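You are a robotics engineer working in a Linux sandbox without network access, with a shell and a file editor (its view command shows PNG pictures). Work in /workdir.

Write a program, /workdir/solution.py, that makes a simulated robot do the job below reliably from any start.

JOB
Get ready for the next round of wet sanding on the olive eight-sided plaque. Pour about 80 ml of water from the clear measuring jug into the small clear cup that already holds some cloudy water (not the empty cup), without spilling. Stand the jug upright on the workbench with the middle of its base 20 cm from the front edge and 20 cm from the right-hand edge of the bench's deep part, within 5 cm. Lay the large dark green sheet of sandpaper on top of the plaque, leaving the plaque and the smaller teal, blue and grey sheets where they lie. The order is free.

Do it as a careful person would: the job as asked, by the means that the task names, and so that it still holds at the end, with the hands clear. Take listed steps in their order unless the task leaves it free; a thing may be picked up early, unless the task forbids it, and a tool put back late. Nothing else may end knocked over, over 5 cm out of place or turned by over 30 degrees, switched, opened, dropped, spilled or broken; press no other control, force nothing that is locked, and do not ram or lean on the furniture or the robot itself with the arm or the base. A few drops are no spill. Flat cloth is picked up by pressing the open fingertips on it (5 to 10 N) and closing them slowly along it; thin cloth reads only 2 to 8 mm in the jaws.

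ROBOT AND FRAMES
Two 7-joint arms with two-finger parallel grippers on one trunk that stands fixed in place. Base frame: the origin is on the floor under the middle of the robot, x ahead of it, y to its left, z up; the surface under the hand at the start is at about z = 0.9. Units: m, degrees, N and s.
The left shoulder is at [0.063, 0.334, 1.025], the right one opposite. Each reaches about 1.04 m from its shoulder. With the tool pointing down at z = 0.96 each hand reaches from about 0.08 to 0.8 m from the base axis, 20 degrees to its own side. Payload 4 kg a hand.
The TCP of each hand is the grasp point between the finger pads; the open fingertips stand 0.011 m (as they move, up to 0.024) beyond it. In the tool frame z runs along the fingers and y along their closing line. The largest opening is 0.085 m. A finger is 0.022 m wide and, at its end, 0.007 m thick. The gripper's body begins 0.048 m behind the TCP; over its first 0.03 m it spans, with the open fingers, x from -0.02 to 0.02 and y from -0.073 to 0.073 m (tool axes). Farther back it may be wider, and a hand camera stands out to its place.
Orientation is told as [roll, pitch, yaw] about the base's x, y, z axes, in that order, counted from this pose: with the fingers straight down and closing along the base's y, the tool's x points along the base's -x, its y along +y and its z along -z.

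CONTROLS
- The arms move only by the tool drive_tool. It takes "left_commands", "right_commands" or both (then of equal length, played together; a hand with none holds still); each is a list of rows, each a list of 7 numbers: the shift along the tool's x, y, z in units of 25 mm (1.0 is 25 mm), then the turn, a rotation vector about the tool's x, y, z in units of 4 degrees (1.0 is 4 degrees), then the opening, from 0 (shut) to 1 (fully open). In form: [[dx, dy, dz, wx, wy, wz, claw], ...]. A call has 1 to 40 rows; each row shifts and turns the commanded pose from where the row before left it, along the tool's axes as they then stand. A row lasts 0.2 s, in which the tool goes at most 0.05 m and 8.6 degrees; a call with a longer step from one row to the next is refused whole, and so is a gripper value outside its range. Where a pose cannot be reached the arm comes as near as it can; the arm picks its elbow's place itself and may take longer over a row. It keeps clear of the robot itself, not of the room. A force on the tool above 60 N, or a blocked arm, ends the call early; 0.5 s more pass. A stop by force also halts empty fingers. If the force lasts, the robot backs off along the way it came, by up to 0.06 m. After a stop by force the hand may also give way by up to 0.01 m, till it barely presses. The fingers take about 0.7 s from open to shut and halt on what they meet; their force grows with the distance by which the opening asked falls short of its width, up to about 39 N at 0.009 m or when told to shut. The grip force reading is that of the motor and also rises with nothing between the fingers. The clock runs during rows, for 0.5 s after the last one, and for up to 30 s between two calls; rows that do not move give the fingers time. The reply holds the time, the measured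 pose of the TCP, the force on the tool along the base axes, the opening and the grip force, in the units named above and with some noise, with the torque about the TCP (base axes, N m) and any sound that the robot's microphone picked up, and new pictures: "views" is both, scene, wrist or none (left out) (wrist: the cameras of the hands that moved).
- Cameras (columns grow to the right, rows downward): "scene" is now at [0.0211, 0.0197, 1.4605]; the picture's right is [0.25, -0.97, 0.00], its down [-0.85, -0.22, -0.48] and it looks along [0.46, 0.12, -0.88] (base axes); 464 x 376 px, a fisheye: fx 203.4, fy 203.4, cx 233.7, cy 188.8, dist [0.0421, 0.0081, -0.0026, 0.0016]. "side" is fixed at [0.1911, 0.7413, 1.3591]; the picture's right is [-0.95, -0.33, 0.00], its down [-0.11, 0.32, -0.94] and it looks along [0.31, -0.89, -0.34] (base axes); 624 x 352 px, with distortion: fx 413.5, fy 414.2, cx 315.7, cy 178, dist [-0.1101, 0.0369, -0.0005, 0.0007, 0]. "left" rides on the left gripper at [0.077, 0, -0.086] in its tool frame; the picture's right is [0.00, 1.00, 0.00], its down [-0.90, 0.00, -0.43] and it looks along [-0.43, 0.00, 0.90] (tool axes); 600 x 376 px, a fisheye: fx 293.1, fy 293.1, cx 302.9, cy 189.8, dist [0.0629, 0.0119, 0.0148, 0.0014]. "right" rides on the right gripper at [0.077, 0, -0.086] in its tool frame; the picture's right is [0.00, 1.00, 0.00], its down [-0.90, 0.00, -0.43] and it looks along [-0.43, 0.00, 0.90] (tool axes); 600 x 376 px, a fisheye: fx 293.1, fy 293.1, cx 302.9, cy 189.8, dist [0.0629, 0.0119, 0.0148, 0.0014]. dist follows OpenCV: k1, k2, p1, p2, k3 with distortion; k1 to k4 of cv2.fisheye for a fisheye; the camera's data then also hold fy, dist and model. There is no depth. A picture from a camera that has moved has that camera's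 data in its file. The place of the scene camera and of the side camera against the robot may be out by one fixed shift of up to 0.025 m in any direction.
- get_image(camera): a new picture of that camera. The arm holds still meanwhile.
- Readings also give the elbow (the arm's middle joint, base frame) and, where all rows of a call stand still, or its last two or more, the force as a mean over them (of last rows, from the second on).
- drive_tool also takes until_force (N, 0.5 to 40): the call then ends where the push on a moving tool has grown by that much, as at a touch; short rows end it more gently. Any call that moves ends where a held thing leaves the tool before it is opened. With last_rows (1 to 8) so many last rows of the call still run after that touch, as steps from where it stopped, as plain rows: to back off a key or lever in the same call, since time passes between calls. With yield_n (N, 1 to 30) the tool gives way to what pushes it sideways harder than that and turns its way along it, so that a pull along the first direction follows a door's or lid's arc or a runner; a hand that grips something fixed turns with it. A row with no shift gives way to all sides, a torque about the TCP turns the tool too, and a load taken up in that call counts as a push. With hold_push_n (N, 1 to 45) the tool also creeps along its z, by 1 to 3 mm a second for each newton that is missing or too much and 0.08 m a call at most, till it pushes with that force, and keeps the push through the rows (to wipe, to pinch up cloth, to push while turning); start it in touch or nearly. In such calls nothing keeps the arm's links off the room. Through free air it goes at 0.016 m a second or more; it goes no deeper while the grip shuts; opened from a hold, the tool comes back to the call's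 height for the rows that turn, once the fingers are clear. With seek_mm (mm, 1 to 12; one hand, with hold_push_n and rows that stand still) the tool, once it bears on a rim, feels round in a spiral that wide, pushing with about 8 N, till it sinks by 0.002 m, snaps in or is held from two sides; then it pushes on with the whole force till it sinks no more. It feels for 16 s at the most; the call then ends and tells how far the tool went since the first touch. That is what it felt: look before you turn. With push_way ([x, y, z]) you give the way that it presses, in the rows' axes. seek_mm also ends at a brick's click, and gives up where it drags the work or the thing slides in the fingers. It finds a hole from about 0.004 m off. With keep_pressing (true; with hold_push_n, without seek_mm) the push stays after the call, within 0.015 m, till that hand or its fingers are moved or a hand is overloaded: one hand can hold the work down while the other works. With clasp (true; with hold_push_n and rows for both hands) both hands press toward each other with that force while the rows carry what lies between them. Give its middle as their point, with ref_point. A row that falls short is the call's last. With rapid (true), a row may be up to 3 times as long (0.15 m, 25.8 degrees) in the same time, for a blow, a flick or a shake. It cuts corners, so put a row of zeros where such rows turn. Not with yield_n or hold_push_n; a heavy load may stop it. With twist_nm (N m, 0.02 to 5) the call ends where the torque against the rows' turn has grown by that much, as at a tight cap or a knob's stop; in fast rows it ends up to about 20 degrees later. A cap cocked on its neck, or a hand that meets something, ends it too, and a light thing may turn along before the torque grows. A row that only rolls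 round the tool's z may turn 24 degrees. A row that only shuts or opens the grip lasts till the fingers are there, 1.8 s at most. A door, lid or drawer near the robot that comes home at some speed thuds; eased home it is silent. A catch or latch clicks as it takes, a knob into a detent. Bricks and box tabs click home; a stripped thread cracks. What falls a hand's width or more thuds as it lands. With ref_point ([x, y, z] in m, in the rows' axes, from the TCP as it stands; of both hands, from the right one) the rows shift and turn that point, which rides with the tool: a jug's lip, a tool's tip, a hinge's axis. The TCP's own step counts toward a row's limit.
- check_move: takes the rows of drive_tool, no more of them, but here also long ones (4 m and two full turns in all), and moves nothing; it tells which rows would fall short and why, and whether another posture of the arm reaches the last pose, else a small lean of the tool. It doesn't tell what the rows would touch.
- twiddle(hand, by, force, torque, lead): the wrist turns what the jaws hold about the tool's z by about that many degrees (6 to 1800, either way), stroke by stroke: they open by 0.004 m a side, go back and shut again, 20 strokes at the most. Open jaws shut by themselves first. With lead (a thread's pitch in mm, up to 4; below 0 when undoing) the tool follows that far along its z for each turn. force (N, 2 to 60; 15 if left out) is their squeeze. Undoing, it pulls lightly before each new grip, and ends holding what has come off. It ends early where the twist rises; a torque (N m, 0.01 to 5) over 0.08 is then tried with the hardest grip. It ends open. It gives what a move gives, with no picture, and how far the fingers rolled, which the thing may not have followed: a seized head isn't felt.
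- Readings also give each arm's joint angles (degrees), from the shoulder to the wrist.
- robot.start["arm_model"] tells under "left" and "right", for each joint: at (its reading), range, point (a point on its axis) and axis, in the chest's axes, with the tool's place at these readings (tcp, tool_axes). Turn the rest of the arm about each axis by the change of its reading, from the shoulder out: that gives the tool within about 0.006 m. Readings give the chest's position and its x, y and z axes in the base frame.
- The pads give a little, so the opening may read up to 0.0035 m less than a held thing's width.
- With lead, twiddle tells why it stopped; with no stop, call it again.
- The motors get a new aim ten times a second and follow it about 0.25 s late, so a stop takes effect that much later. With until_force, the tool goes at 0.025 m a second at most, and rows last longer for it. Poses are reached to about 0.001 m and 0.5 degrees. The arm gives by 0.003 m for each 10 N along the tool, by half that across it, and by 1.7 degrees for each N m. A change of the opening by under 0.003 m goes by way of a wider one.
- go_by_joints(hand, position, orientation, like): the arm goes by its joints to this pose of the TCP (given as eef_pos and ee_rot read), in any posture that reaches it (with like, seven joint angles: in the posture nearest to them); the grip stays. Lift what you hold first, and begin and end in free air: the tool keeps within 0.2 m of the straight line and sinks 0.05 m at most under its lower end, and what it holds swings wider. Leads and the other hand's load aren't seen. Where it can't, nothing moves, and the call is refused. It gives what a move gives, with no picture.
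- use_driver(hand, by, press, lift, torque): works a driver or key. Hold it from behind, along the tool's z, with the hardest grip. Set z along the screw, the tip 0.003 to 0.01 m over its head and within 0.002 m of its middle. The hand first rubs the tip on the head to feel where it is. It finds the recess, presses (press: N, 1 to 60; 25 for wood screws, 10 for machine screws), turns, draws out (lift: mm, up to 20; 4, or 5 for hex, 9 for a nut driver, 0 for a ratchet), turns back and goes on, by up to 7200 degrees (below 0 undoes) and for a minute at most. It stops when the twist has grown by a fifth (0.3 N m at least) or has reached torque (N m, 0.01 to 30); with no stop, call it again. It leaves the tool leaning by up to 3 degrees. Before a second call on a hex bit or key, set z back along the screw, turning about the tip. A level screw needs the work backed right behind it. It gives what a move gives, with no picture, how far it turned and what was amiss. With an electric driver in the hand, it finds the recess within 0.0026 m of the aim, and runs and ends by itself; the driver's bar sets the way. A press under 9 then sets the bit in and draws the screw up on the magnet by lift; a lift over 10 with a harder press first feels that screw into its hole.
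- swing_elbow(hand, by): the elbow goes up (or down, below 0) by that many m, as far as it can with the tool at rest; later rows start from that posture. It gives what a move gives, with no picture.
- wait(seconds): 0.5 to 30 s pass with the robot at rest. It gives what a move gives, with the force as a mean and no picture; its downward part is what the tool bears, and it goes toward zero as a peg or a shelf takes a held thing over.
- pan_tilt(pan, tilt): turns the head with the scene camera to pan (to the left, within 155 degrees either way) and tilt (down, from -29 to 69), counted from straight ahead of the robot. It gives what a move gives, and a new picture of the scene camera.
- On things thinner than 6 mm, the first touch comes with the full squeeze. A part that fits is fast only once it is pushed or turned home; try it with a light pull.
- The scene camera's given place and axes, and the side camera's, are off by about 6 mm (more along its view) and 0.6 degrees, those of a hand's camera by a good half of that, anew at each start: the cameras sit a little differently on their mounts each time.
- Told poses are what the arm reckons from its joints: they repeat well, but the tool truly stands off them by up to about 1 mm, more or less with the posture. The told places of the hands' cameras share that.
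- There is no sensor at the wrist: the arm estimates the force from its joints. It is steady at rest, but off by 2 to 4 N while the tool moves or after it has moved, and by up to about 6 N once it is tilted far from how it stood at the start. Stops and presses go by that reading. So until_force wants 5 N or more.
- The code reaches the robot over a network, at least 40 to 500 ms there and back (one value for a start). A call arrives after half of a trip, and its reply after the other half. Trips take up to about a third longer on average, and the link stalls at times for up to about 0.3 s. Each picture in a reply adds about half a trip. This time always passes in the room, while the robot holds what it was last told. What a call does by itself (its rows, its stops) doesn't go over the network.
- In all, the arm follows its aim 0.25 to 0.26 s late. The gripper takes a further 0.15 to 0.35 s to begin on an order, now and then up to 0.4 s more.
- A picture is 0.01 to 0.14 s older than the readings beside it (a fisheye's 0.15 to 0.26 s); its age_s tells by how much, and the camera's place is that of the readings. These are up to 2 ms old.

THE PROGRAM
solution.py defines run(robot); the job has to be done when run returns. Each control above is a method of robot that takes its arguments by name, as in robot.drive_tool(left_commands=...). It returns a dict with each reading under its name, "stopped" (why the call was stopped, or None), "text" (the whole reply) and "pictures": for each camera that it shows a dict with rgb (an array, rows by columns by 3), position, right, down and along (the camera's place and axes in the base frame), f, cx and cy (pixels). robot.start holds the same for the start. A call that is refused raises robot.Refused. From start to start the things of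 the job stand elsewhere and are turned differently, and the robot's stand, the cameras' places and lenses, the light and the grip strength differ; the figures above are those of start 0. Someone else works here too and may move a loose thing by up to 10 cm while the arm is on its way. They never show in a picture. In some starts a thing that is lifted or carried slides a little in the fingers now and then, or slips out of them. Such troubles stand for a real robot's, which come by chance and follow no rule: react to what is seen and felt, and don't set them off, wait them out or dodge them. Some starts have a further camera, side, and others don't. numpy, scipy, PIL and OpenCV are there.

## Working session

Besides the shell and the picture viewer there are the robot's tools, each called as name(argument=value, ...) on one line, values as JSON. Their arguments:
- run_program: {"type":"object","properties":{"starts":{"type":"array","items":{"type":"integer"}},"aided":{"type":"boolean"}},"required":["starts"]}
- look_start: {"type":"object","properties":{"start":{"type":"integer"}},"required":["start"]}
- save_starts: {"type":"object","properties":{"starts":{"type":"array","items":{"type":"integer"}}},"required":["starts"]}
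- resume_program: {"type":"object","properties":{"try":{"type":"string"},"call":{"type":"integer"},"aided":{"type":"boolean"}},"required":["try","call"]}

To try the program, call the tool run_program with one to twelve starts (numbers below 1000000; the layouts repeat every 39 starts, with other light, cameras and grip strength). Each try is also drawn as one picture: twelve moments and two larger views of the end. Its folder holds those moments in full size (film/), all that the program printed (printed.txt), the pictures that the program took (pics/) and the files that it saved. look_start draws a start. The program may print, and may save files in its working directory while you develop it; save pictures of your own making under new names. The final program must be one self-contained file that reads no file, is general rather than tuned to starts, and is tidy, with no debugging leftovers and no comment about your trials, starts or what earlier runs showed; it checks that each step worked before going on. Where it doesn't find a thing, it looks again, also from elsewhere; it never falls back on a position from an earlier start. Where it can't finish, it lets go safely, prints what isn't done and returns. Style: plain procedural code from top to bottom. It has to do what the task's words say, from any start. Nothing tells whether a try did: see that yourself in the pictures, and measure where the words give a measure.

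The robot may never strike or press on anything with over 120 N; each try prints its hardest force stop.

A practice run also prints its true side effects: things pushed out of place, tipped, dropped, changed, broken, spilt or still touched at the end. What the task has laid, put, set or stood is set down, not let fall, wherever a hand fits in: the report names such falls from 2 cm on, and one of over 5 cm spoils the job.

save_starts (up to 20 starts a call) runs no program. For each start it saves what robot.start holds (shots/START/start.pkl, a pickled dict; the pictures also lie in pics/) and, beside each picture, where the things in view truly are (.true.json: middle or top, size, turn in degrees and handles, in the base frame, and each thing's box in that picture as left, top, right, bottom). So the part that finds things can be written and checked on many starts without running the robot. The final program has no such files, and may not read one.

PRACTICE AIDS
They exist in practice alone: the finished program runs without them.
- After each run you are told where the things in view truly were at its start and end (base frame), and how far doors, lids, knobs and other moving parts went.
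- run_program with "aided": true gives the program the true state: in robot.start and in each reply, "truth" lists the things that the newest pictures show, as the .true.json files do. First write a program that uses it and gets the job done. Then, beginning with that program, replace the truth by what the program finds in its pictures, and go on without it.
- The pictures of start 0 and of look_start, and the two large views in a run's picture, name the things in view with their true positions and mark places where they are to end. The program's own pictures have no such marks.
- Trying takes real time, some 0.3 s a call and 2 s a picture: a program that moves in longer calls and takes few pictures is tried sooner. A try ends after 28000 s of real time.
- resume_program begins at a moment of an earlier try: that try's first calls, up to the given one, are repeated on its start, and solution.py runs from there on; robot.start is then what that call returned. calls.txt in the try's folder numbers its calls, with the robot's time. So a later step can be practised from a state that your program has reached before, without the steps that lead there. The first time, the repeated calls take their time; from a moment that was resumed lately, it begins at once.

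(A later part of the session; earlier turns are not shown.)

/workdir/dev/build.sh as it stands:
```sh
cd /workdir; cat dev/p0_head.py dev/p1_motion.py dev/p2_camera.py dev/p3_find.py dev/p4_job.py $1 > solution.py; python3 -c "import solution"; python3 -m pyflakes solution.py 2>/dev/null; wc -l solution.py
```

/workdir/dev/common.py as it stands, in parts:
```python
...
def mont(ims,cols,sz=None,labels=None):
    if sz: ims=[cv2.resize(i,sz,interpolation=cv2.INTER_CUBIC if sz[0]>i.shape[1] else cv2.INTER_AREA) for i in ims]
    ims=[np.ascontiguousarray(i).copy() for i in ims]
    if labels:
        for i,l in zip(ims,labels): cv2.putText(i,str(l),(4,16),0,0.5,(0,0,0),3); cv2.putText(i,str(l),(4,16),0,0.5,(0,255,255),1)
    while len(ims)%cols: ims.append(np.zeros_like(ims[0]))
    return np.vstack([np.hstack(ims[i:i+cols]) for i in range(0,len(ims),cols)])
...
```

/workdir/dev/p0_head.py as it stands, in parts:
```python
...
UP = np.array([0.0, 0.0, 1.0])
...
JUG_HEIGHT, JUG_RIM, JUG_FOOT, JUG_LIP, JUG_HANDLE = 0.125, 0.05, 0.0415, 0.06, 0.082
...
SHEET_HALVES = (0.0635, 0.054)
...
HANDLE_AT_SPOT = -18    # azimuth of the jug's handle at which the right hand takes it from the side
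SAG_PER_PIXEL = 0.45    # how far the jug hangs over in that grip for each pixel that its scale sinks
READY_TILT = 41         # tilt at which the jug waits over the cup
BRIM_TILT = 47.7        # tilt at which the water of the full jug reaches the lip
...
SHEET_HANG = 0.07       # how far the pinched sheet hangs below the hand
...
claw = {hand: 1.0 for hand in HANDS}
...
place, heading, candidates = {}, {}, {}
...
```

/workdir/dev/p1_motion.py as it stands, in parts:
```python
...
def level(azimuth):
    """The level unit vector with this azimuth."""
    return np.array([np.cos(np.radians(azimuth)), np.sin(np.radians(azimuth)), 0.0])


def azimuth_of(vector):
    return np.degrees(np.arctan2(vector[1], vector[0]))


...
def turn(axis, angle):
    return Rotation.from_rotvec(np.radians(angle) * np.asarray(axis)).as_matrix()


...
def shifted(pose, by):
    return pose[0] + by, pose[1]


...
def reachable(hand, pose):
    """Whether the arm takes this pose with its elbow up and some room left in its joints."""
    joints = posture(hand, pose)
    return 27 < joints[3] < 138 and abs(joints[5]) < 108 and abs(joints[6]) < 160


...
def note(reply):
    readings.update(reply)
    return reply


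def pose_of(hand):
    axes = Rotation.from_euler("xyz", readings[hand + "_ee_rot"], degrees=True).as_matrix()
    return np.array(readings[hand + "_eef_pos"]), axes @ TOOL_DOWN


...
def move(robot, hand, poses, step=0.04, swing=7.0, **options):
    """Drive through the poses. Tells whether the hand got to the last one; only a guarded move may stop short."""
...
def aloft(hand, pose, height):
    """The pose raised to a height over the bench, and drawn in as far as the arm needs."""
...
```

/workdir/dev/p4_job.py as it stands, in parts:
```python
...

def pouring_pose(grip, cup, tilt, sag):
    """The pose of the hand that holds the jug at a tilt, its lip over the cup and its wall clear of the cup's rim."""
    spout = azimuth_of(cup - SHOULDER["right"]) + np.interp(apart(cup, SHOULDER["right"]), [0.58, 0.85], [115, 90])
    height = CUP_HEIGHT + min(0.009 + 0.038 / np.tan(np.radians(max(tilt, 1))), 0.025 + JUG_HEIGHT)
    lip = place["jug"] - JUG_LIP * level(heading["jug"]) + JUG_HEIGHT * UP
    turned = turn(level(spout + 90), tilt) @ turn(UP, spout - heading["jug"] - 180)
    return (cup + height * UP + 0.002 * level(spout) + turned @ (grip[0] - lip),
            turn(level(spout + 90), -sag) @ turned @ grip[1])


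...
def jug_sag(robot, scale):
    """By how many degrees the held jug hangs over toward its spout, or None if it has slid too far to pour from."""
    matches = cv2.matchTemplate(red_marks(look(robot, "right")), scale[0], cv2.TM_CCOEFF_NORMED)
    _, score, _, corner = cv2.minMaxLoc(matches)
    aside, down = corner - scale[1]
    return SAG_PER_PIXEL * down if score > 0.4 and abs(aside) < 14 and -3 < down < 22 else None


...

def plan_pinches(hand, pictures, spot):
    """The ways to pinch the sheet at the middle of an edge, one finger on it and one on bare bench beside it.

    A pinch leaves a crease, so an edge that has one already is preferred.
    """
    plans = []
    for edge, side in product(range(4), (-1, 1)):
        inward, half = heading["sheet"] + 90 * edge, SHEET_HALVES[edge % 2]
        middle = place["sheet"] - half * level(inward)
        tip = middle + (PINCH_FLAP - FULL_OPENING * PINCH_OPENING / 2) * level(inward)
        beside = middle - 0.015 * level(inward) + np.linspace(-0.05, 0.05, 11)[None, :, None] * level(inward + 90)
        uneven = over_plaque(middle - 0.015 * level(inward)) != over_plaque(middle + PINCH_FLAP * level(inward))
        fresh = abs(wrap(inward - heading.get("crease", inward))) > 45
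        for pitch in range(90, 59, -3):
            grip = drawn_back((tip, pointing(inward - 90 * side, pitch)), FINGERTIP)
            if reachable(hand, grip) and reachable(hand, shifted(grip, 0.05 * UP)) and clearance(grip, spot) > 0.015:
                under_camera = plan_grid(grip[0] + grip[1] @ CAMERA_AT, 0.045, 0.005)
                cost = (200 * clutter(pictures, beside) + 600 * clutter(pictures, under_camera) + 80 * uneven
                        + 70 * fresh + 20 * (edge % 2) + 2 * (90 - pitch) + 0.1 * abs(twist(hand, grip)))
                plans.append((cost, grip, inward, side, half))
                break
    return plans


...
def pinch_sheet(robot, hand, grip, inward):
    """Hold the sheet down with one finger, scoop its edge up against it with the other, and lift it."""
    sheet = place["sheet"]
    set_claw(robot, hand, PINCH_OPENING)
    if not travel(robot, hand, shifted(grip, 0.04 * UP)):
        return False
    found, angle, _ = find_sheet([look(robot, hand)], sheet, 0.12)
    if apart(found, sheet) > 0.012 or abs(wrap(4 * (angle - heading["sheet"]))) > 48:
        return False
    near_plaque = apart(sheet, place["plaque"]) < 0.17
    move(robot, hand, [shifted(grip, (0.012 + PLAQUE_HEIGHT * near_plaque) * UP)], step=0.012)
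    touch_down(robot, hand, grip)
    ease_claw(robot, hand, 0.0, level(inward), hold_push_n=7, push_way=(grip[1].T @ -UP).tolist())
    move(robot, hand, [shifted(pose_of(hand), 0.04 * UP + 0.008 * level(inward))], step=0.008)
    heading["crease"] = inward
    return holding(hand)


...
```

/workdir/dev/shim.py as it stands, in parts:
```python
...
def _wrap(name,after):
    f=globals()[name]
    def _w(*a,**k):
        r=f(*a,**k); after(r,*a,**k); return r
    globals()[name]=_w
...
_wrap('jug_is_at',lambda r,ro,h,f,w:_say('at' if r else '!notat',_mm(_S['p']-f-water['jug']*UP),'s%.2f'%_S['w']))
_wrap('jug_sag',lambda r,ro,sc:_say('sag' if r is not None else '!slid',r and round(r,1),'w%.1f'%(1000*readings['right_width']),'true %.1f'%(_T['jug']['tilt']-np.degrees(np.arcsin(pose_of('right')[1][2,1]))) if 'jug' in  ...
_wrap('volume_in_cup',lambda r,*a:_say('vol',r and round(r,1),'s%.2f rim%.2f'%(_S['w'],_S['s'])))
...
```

resume_program(try="019_start131", call=124, aided=true)

```text
start 131: the program ran to its end; ended at 321 s after 20 calls; force stops 0; side effects: paper is still touched; picture: runs/020_start131/film.png
truly, at the start (base frame, m): measuring jug middle [0.485, -0.062, 0.962], turned -134.0 degrees; clear plastic water cup middle [0.688, -0.02, 0.936], turned 95.0 degrees; workbench top [0.59, 0.462, 0.9], turned -90.0 degrees; dark green eight-hundred-grit sandpaper middle [0.719, -0.347, 0.902], its own corners [[0.703, -0.264, 0.905], [0.641, -0.375, 0.904], [0.735, -0.424, 0.9], [0.801, -0.313, 0.9]], 100% lying open; green resin and wood plaque middle [0.688, 0.305, 0.907], turned -123.0 degrees
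truly, at the end (base frame, m): measuring jug middle [0.443, 0.006, 0.962], turned -17.0 degrees; clear plastic water cup middle [0.688, -0.02, 0.936], turned 95.0 degrees; workbench top [0.59, 0.462, 0.9], turned -90.0 degrees; dark green eight-hundred-grit sandpaper middle [0.62, -0.33, 1.118], its own corners [[0.598, -0.258, 1.082], [0.551, -0.353, 1.147], [0.638, -0.396, 1.147], [0.695, -0.31, 1.079]], 83% lying open; green resin and wood plaque middle [0.688, 0.305, 0.907], turned -123.0 degrees; lid middle [0.78, -0.536, 1.048], turned 98.0 degrees; tub of cream glow powder middle [0.78, -0.536, 1.035], turned 98.0 degrees; lid middle [0.782, -0.535, 1.018], turned 51.0 degrees; empty clear tub middle [0.782, -0.535, 1.005], turned 51.0 degrees; lid middle [0.727, -0.611, 1.048], turned 98.0 degrees; dark slate three-twenty-grit sandpaper middle [0.679, -0.249, 0.901], its own corners [[0.642, -0.206, 0.902], [0.642, -0.294, 0.901], [0.718, -0.288, 0.901], [0.713, -0.208, 0.902]], 100% lying open; lid middle [0.781, -0.536, 0.988], turned 4.0 degrees; tub of white pearl powder middle [0.727, -0.611, 1.035], turned 98.0 degrees; worn teal two-forty-grit sandpaper middle [0.706, -0.252, 0.9], its own corners [[0.66, -0.211, 0.9], [0.677, -0.301, 0.9], [0.747, -0.292, 0.9], [0.733, -0.204, 0.9]], 100% lying open; lid middle [0.723, -0.61, 1.018], turned 51.0 degrees; olive sandpaper scrap middle [0.713, -0.238, 0.901], its own corners [[0.708, -0.21, 0.902], [0.713, -0.268, 0.901], [0.728, -0.256, 0.901], [0.728, -0.256, 0.901]], 100% lying open
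truly, parts that move: blue scale tare button slides from 0 (shut) to 2 (open) mm: -0 at the start, -0 to -0 on the way, -0 at the end; pink scale power button slides from 0 (shut) to 2 (open) mm: -0 at the start, -0 to -0 on the way, -0 at the end
pinched [ 0.703 -0.38   0.926] slate -77 [[0.707, -0.257, 0.905], [0.651, -0.37, 0.9], [0.736, -0.413, 0.903], [0.805, -0.307, 0.9]]
up4 [ 0.706 -0.372  0.962] slate -76 [[0.708, -0.254, 0.903], [0.654, -0.362, 0.938], [0.741, -0.404, 0.94], [0.805, -0.304, 0.9]]
s0.10 [ 0.696 -0.372  0.983] slate -90 [[0.694, -0.261, 0.904], [0.644, -0.36, 0.96], [0.732, -0.402, 0.961], [0.791, -0.312, 0.9]]
s0.20 [ 0.685 -0.37   1.004] slate -90 [[0.681, -0.263, 0.917], [0.633, -0.359, 0.981], [0.721, -0.401, 0.981], [0.777, -0.315, 0.914]]
s0.30 [ 0.676 -0.37   1.025] slate -90 [[0.671, -0.263, 0.938], [0.623, -0.358, 1.002], [0.711, -0.401, 1.003], [0.768, -0.314, 0.935]]
s0.45 [ 0.66  -0.37   1.055] slate -90 [[0.655, -0.263, 0.968], [0.607, -0.358, 1.033], [0.695, -0.4, 1.033], [0.752, -0.314, 0.965]]
s1.00 [ 0.602 -0.365  1.17 ] slate -90 [[0.598, -0.258, 1.082], [0.551, -0.353, 1.147], [0.638, -0.396, 1.147], [0.695, -0.31, 1.079]]
```

```bash
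cd /workdir; cat runs/020*/printed.txt; python3 - <<'E'
import sys,glob,cv2; sys.path.insert(0,'dev')
from common import mont
fs=sorted(glob.glob('/workdir/runs/020*/pics/*right.png'))[-7:-1]
cv2.imwrite('/tmp/a.png',mont([cv2.imread(f) for f in fs],3,(500,313)))
E
```

```text
pinched [ 0.703 -0.38   0.926] slate -77 [[0.707, -0.257, 0.905], [0.651, -0.37, 0.9], [0.736, -0.413, 0.903], [0.805, -0.307, 0.9]]
up4 [ 0.706 -0.372  0.962] slate -76 [[0.708, -0.254, 0.903], [0.654, -0.362, 0.938], [0.741, -0.404, 0.94], [0.805, -0.304, 0.9]]
s0.10 [ 0.696 -0.372  0.983] slate -90 [[0.694, -0.261, 0.904], [0.644, -0.36, 0.96], [0.732, -0.402, 0.961], [0.791, -0.312, 0.9]]
s0.20 [ 0.685 -0.37   1.004] slate -90 [[0.681, -0.263, 0.917], [0.633, -0.359, 0.981], [0.721, -0.401, 0.981], [0.777, -0.315, 0.914]]
s0.30 [ 0.676 -0.37   1.025] slate -90 [[0.671, -0.263, 0.938], [0.623, -0.358, 1.002], [0.711, -0.401, 1.003], [0.768, -0.314, 0.935]]
s0.45 [ 0.66  -0.37   1.055] slate -90 [[0.655, -0.263, 0.968], [0.607, -0.358, 1.033], [0.695, -0.4, 1.033], [0.752, -0.314, 0.965]]
s1.00 [ 0.602 -0.365  1.17 ] slate -90 [[0.598, -0.258, 1.082], [0.551, -0.353, 1.147], [0.638, -0.396, 1.147], [0.695, -0.31, 1.079]]
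```

View /tmp/a.png

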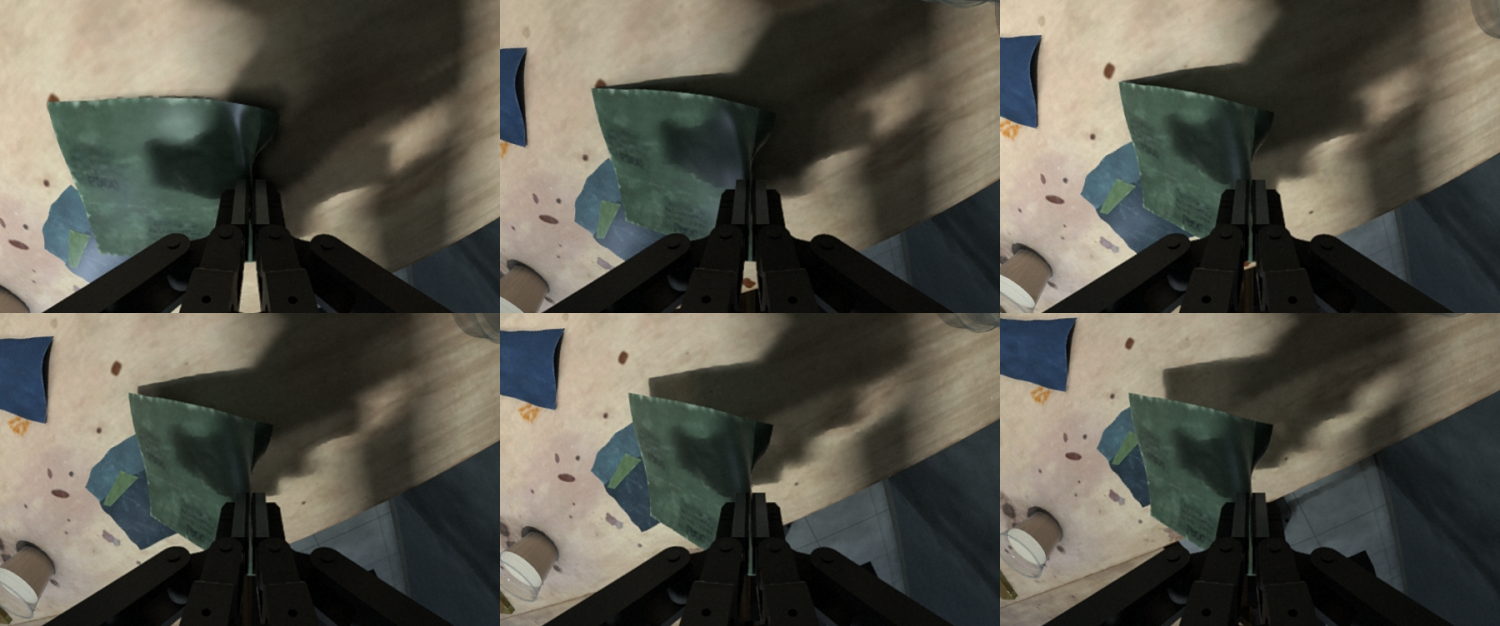

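```bash
cd /workdir && grep -E "pinch (left|right)" runs/01*/notes.txt | grep -v "z-1.00" | cut -c1-110; grep -hE "pinch (left|right)" runs/01[4-9]*/notes.txt | awk '{print $3}' | sort | uniq -c; python3 - <<'E'
import pickle,glob,numpy as np,os
for d in sorted(glob.glob('/workdir/runs/01[4689]*')):
    L=pickle.load(open(d+'/log.pkl','rb'))
    s=''
    for i,(t,r) in enumerate(L):
        if t=='pinch_sheet:touch_down':
            h='left' if 'left_commands' in r['kw'] else 'right'; s+=' %s %s'%(h[0],np.round(r[h+'_ee_rot'][1]))
    print(os.path.basename(d)[9:]+':'+s,end='; ')
E
grep -n "SHEET_HANG" dev/p*.py
```

```text
runs/014_start70/notes.txt:121 276.2 pinch right in 62 z-0.99 w1.9
runs/014_start72/notes.txt:126 308.5 pinch right in 62 z-0.99 w1.7
runs/016_start65/notes.txt:224 545.2 pinch left in 20 z-0.93 w2.1
runs/017_start103/notes.txt:183 387.4 !nopinch right in 242 z-0.87 w42.7
runs/017_start104/notes.txt:183 420.3 !nopinch right in 242 z-0.98 w42.4
runs/018_start110/notes.txt:153 368.3 pinch right in 62 z-0.99 w1.5
      6 !nopinch
     49 pinch
58: r 0.0; 67: r 3.0; 68: r 3.0 l -0.0; 69: r 0.0 l 0.0; 70: r 6.0; 72: r 6.0; 64: r 3.0 r 0.0 l -0.0; 65: r 0.0 r 0.0 l 21.0; 77: r -0.0 r 0.0; 110: r 6.0 l 0.0; 113: r 3.0 l 3.0; 115: r 3.0 l 0.0; 80: r 0.0 r 0.0 l 0.0; 82: r 3.0 l -0.0; 83: r 0.0; 89: r 0.0; 98: r 0.0; 117: r 0.0; 118: r 0.0 l -0.0; 120: r 3.0; 123: r -0.0 l 0.0; 124: r 3.0; 125: r 3.0; 126: r -0.0; 127: r 3.0 l -0.0; 130: r 0.0; 131: r -0.0; 132: r 3.0; dev/p0_head.py:50:SHEET_HANG = 0.07       # how far the pinched sheet hangs below the hand
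dev/p1_motion.py:141:    height = TRAVEL_HEIGHT + SHEET_HANG * holding(hand)
```

```bash
cd /workdir && python3 - <<'E'
def rep(f,a,b):
    s=open('dev/'+f).read(); assert s.count(a)==1,(f,a,s.count(a)); open('dev/'+f,'w').write(s.replace(a,b))
rep('p4_job.py','''def plan_pinches(hand, pictures, spot):''','''def peeled(pose, inward, rise):
    """The pinching hand raised along an arc about the sheet's far edge, so that this edge drags nothing along."""
    return shifted(pose, rise * UP + min(rise, SHEET_HANG)**2 / (4 * SHEET_HALVES[0]) * level(inward))


def plan_pinches(hand, pictures, spot):''')
rep('p4_job.py','reachable(hand, shifted(grip, 0.05 * UP)) and clearance','reachable(hand, peeled(grip, inward, 0.062)) and clearance')
rep('p4_job.py','''[shifted(pose_of(hand), 0.04 * UP + 0.008 * level(inward))], step=0.008)''','''[peeled(pose_of(hand), inward, rise) for rise in np.linspace(0.006, 0.085, 14)])''')
E
cat > dev/x3.py <<'E'

def run(robot):
    note(robot.start); claw['right']=0.0
    def rep(tag):
        robot.wait(seconds=0.5); r=robot.get_image(camera='right'); s=tag+' '+str(np.round(pose_of('right')[0],3))
        for t in r['truth']:
            if 'slate' in t['name']: c=np.array(t['own_corners']); s+=' slate %.0f'%azimuth_of(c[1]-c[0])
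        for t in r['truth']:
            if 'dark green' in t['name']: s+=' '+str(t['own_corners'])
        print(s)
    inward=62; hand='right'
    move(robot, hand, [peeled(pose_of(hand), inward, rise) for rise in np.linspace(0.006, 0.085, 14)]); rep('peeled')
    move(robot,hand,[aloft('right',pose_of(hand),0.27)]); rep('aloft')
E
awk 'length>120 {print FILENAME": "FNR": "length}' dev/p*.py; sh dev/build.sh dev/x3.py
```

```text
965 solution.py
```

resume_program(try="019_start131", call=124, aided=true)

```text
start 131: the program ran to its end; ended at 309 s after 6 calls; force stops 0; side effects: paper is still touched; picture: runs/021_start131/film.png
truly, at the start (base frame, m): measuring jug middle [0.485, -0.062, 0.962], turned -134.0 degrees; clear plastic water cup middle [0.688, -0.02, 0.936], turned 95.0 degrees; workbench top [0.59, 0.462, 0.9], turned -90.0 degrees; dark green eight-hundred-grit sandpaper middle [0.719, -0.347, 0.902], its own corners [[0.703, -0.264, 0.905], [0.641, -0.375, 0.904], [0.735, -0.424, 0.9], [0.801, -0.313, 0.9]], 100% lying open; green resin and wood plaque middle [0.688, 0.305, 0.907], turned -123.0 degrees
truly, at the end (base frame, m): measuring jug middle [0.443, 0.006, 0.962], turned -17.0 degrees; clear plastic water cup middle [0.688, -0.02, 0.936], turned 95.0 degrees; workbench top [0.59, 0.462, 0.9], turned -90.0 degrees; dark green eight-hundred-grit sandpaper middle [0.633, -0.323, 1.119], its own corners [[0.611, -0.251, 1.083], [0.563, -0.346, 1.147], [0.651, -0.388, 1.147], [0.707, -0.302, 1.08]], 83% lying open; green resin and wood plaque middle [0.688, 0.305, 0.907], turned -123.0 degrees; lid middle [0.78, -0.536, 1.048], turned 98.0 degrees; tub of cream glow powder middle [0.78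, -0.536, 1.035], turned 98.0 degrees; lid middle [0.782, -0.535, 1.018], turned 51.0 degrees; empty clear tub middle [0.782, -0.535, 1.005], turned 51.0 degrees; dark slate three-twenty-grit sandpaper middle [0.684, -0.251, 0.901], its own corners [[0.637, -0.217, 0.902], [0.658, -0.303, 0.901], [0.731, -0.279, 0.901], [0.707, -0.203, 0.902]], 100% lying open; lid middle [0.727, -0.611, 1.048], turned 98.0 degrees; lid middle [0.781, -0.536, 0.988], turned 4.0 degrees; worn teal two-forty-grit sandpaper middle [0.711, -0.248, 0.9], its own corners [[0.657, -0.217, 0.9], [0.691, -0.302, 0.9], [0.758, -0.28, 0.9], [0.728, -0.196, 0.9]], 100% lying open; tub of white pearl powder middle [0.727, -0.611, 1.035], turned 98.0 degrees; olive sandpaper scrap middle [0.713, -0.231, 0.901], its own corners [[0.702, -0.205, 0.902], [0.721, -0.261, 0.901], [0.732, -0.246, 0.901], [0.732, -0.246, 0.901]], 100% lying open; lid middle [0.723, -0.61, 1.018], turned 51.0 degrees
peeled [ 0.712 -0.362  1.008] slate -76 [[0.708, -0.255, 0.922], [0.66, -0.35, 0.985], [0.748, -0.393, 0.985], [0.805, -0.306, 0.918]]
aloft [ 0.615 -0.357  1.17 ] slate -76 [[0.611, -0.251, 1.083], [0.563, -0.346, 1.147], [0.651, -0.388, 1.147], [0.707, -0.302, 1.08]]
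```

```bash
cd /workdir && for s in 120 118 126 132 127; do echo $s $(grep -E " (sag|vol) " runs/019_start$s/notes.txt | awk '{printf "%s %s %s| ", $3,$4,$5}'); done; cat dev/vol.py; cat dev/vm.py
```

```text
120 sag 2.7 w10.0| sag 2.7 w10.0| vol 65.3 s0.80| sag 5.0 w9.5| vol 95.2 s0.87| sag 5.0 w9.5| vol 132.8 s0.90| sag 8.6 w9.5| vol 133.0 s0.90| sag 8.6 w9.5| vol 135.9 s0.89| sag 8.6 w9.5| vol 138.5 s0.89| sag 7.6 w9.5| vol 151.8 s0.86|
118 sag 1.4 w9.6| sag 8.1 w9.6| vol 65.1 s0.78| sag 8.1 w9.6| vol 75.8 s0.79| sag 7.6 w9.6| vol 114.7 s0.90| sag 7.6 w9.6| vol 149.1 s0.90|
126 sag 4.5 w9.7| sag 6.3 w9.7| vol 66.7 s0.76| sag 5.9 w9.7| vol 86.1 s0.81| sag 5.9 w9.7| vol 129.1 s0.89| sag 5.9 w9.7| vol 148.8 s0.91|
132 sag 2.2 w10.1| sag 5.0 w10.1| vol 65.4 s0.68| sag 5.0 w9.7| vol 94.9 s0.81| sag 5.0 w9.7| vol 128.1 s0.91| sag 5.0 w9.7| vol 150.1 s0.90|
127 sag 1.8 w9.6| sag 1.8 w10.0| vol 64.7 s0.77| sag 3.2 w9.6| vol 111.5 s0.89| sag 3.2 w9.6| vol 141.1 s0.89|
exec(open('/workdir/dev/off.py').read())
import glob
def fit(ps,hs,rs):
    S=np.array([[sum(ring_scores(p,c,0.0007,0.0007,r,h).max() for p,c in ps)/len(ps) for r in rs] for h in hs])
    w=np.maximum(S-S.max()+0.06,0); return (w.sum(1)@hs)/w.sum(),(w.sum(0)@rs)/w.sum(),S.max()
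for d in sorted(glob.glob(f'/workdir/runs/{sys.argv[1]}*')):
    run=os.path.basename(d); P=pics(run); ip=[o[0] for o in P if o[1]=='volume_in_cup']; out=run
    for k,hs,rs in (('jug',np.arange(0.048,0.075,0.001),np.arange(0.041,0.0461,0.0005)),('cup',np.arange(0.02,0.058,0.001),np.arange(0.029,0.0366,0.0005))):
        G=[[],[]]
        for i,tag,h,p,T,r in P:
            if k not in T or not any(('jug' if k=='jug' else 'water cup') in x['name'] for x in r.get('truth',[])): continue
            c=tplace(T,k)[0]
            if T[k]['foot_top_z'][0]>0.9005 or T[k]['tilt']>0 or ip[0]<i<ip[-1] or apart(p['position'],c)>0.3: continue
            if tones_at(p,np.array([[c+0.04*UP+0.04*level(a) for a in range(0,360,20)]]))[1].mean()>0.75: G[i>=ip[-1]].append((p,c))
        (h0,r0,s0),(h1,r1,s1)=[fit(g,hs,rs) for g in G]
        out+=' | %s n%d,%d h %.1f %.1f r %.1f %.1f s %.2f %.2f -> %.1f ml'%(k,len(G[0]),len(G[1]),1000*h0,1000*h1,1000*r0,1000*r1,s0,s1,1e6*np.pi*abs(h0-h1)*(r0*r0+r0*r1+r1*r1)/3)
    print(out)
import sys; sys.path.insert(0,'/workdir/dev')
from common import *
L=log(sys.argv[1]); keys=sys.argv[2].split(',') if len(sys.argv)>2 else ['']
cols=int(sys.argv[3]) if len(sys.argv)>3 else 4; w=int(sys.argv[4]) if len(sys.argv)>4 else 360
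ims=[];lab=[]
for i,(t,r) in enumerate(L):
    for c,p in r['pictures'].items():
        if i and any((k==str(i) if k.isdigit() else k in t) for k in keys): ims.append(p['rgb']); lab.append(f'{i} {t[-24:]} {c[0]}')
cv2.imwrite('/tmp/a.png',mont(ims,cols,(w,int(w*376/600)),lab)[...,::-1])
```

```bash
cd /workdir && python3 - <<'E'
import glob,os
R=[]
for d in sorted(glob.glob('runs/01[4689]*')):
    ev=[l.split() for l in open(d+'/notes.txt') if ' sag ' in l or ' vol ' in l]
    if not any(e[2]=='vol' for e in ev): continue
    i=[k for k,e in enumerate(ev) if e[2]=='vol'][0]; pre=ev[i-1][3]; ev=ev[i:]
    try: vols=[float(e[3]) for e in ev[::2]]; sags=[float(e[3]) for e in ev[1::2]]
    except: continue
    tru=[e[6] if len(e)>6 else '' for e in ev[1::2]]
    bias=0; s=''
    for k in range(len(vols)-1):
        m=80-vols[k]+vols[0]; w=m if m<45 else .65*m
        bias+=(w-vols[k+1]+vols[k])/8.3; s+=' | sag %.1f(%s) want %.0f got %.0f b %.1f'%(sags[k],tru[k],w,vols[k+1]-vols[k],bias)
    R.append((sags[0],os.path.basename(d)[9:]+' '+pre+s))
for r in sorted(R): print(r[1])
E
```

```text
117 1.8 | sag 1.4() want 52 got 66 b -1.6 | sag 1.4() want 14 got 14 b -1.6
130 1.4 | sag 1.4() want 52 got 63 b -1.3 | sag 1.4() want 17 got 16 b -1.2
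110 1.8 | sag 1.8(2.8) want 52 got 56 b -0.5 | sag 1.8(2.6) want 24 got 24 b -0.6
113 1.8 | sag 1.8(3.2) want 52 got 60 b -0.9 | sag 1.4(2.6) want 20 got 22 b -1.2
124 1.8 | sag 1.8() want 52 got 65 b -1.5 | sag 1.8() want 15 got 15 b -1.5
125 1.8 | sag 1.8() want 52 got 60 b -1.0 | sag 1.8() want 20 got 19 b -0.9
131 1.8 | sag 1.8() want 52 got 58 b -0.7 | sag 1.8() want 22 got 23 b -0.8
58 1.8 | sag 1.8(3.1) want 52 got 65 b -1.5 | sag 1.4(3.3) want 15 got 14 b -1.3
67 1.8 | sag 1.8(2.8) want 52 got 60 b -1.0 | sag 1.8(2.5) want 20 got 22 b -1.2
68 1.8 | sag 1.8(3.3) want 52 got 62 b -1.2 | sag 1.8(2.4) want 18 got 19 b -1.4
69 2.2 | sag 1.8(3.4) want 52 got 62 b -1.2 | sag 1.8(2.4) want 18 got 17 b -1.1
72 2.2 | sag 1.8(3.2) want 52 got 61 b -1.1 | sag 1.8(2.7) want 19 got 21 b -1.3
83 1.8 | sag 1.8(2.6) want 52 got 57 b -0.7 | sag 1.4(2.8) want 23 got 28 b -1.3
89 1.8 | sag 1.8(3.1) want 52 got 61 b -1.1 | sag 1.4(2.5) want 19 got 20 b -1.3
70 2.2 | sag 2.2(2.5) want 52 got 56 b -0.4 | sag 1.8(2.9) want 24 got 29 b -1.0
80 2.7 | sag 2.2(2.8) want 52 got 54 b -0.3 | sag 2.2(2.9) want 26 got 27 b -0.4
82 2.7 | sag 2.2(3.1) want 52 got 55 b -0.4 | sag 2.2(2.9) want 25 got 26 b -0.4
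98 2.2 | sag 2.2(3.3) want 52 got 51 b 0.2 | sag 2.2(3.3) want 29 got 33 b -0.3
115 2.7 | sag 2.7(2.8) want 52 got 50 b 0.2 | sag 2.7(2.4) want 30 got 30 b 0.2
123 2.7 | sag 2.7() want 52 got 54 b -0.2 | sag 2.2() want 26 got 29 b -0.6
127 1.8 | sag 3.2() want 52 got 47 b 0.6 | sag 3.2() want 33 got 30 b 1.1
120 2.7 | sag 5.0() want 52 got 30 b 2.7 | sag 5.0() want 33 got 38 b 2.1 | sag 8.6() want 12 got 0 b 3.5 | sag 8.6() want 12 got 3 b 4.7 | sag 8.6() want 9 got 3 b 5.5 | sag 7.6() want 7 got 13 b 4.7
132 5.0 | sag 5.0() want 52 got 30 b 2.7 | sag 5.0() want 33 got 33 b 2.7 | sag 5.0() want 17 got 22 b 2.1
126 6.3 | sag 5.9() want 52 got 19 b 3.9 | sag 5.9() want 39 got 43 b 3.5 | sag 5.9() want 18 got 20 b 3.2
118 8.1 | sag 8.1() want 52 got 11 b 5.0 | sag 7.6() want 45 got 39 b 5.7 | sag 7.6() want 30 got 34 b 5.2
```

```bash
cd /workdir && python3 - <<'E'
import re
def rep(f,a,b,n=1):
    s=open('dev/'+f).read(); assert s.count(a)==n,(f,a,s.count(a)); open('dev/'+f,'w').write(s.replace(a,b))
rep('p0_head.py','''SAG_PER_PIXEL = 0.45    # how far the jug hangs over in that grip for each pixel that its scale sinks
''','''SAG, SAG_PIXELS = 2.7, 4    # how far the jug hangs over in that grip, and its scale sinks in the camera's picture
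SLIDE_PER_PIXEL = 0.00058   # how far it has slid down in the fingers for each further pixel
''')
rep('p4_job.py','def pouring_pose(grip, cup, tilt, sag):','def pouring_pose(grip, cup, tilt, slide):')
rep('p4_job.py','JUG_LIP * level(heading["jug"]) + JUG_HEIGHT * UP','JUG_LIP * level(heading["jug"]) + (JUG_HEIGHT - slide) * UP')
rep('p4_job.py','turn(level(spout + 90), -sag)','turn(level(spout + 90), -SAG)')
rep('p4_job.py','''"""By how many degrees the held jug hangs over toward its spout, or None if it has slid too far to pour from."""''','''"""How far the held jug has slid down in the fingers, or None if it no longer sits well enough to pour from."""''')
rep('p4_job.py','return SAG_PER_PIXEL * down if','return SLIDE_PER_PIXEL * (down - SAG_PIXELS) if')
s=open('dev/p4_job.py').read(); s=s.replace('jug_sag','jug_slide'); s=re.sub(r'\bsag\b','slide',s); open('dev/p4_job.py','w').write(s)
for f in('shim.py','inject.py'):
    rep(f,"_wrap('jug_sag'","_wrap('jug_slide'"); rep(f,"'!slid',r and round(r,1)","'!slid',r and round(1000*r,1)")
E
grep -n "slide" dev/p4_job.py; awk 'length>120 {print FILENAME": "FNR": "length}' dev/p*.py; sed -n 41,54p dev/p0_head.py
```

```text
165:def pouring_pose(grip, cup, tilt, slide):
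169:    lip = place["jug"] - JUG_LIP * level(heading["jug"]) + (JUG_HEIGHT - slide) * UP
187:def jug_slide(robot, scale):
235:        slide = jug_slide(robot, scale)
236:        if slide is None:
242:        if not move(robot, "right", [pouring_pose(grip, cup, tilt, slide) for tilt in tilts], swing=4.1):
255:            slide = jug_slide(robot, scale) if move(robot, "right", way, step=0.006) else None
256:            if slide is None:
258:            way += [shifted(grip, 0.1 * UP), pouring_pose(grip, cup, 0, slide)]
262:            slide = jug_slide(robot, scale)
263:            if slide is None or not sighted("cup", [look(robot, "left")]) or apart(place["cup"], cup) > 0.02:
265:            way += [pouring_pose(grip, place["cup"], tilt, slide) for tilt in (15, 22, 30, READY_TILT)]
# The way of working.
HANDLE_AT_SPOT = -18    # azimuth of the jug's handle at which the right hand takes it from the side
SAG, SAG_PIXELS = 2.7, 4    # how far the jug hangs over in that grip, and its scale sinks in the camera's picture
SLIDE_PER_PIXEL = 0.00058   # how far it has slid down in the fingers for each further pixel
READY_TILT = 41         # tilt at which the jug waits over the cup
BRIM_TILT = 47.7        # tilt at which the water of the full jug reaches the lip
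ML_PER_DEGREE = 11.7    # what the jug can hold less for each further degree
ML_PER_POUR_DEGREE = 8.3    # what runs out in one timed pour for each degree past the brim
PINCH_OPENING, PINCH_FLAP = 0.5, 0.026
SHEET_LEAN = 25         # lean of the hand at which the pinched sheet is nearly level
SHEET_HANG = 0.07       # how far the pinched sheet hangs below the hand
TRAVEL_HEIGHT = 0.2     # height at which an empty hand clears the things on the bench
SURE = 0.5              # the score from which a thing counts as seen
```

```bash
cd /workdir && python3 - <<'E'
L=open('dev/p0_head.py').read().split('\n')
for i in range(41,54):
    if '  #' in L[i]:
        a,b=L[i].split('#',1); L[i]=a.rstrip().ljust(28)+'#'+b
open('dev/p0_head.py','w').write('\n'.join(L))
E
sh dev/build.sh dev/shim.py
```

```text
1007 solution.py
```

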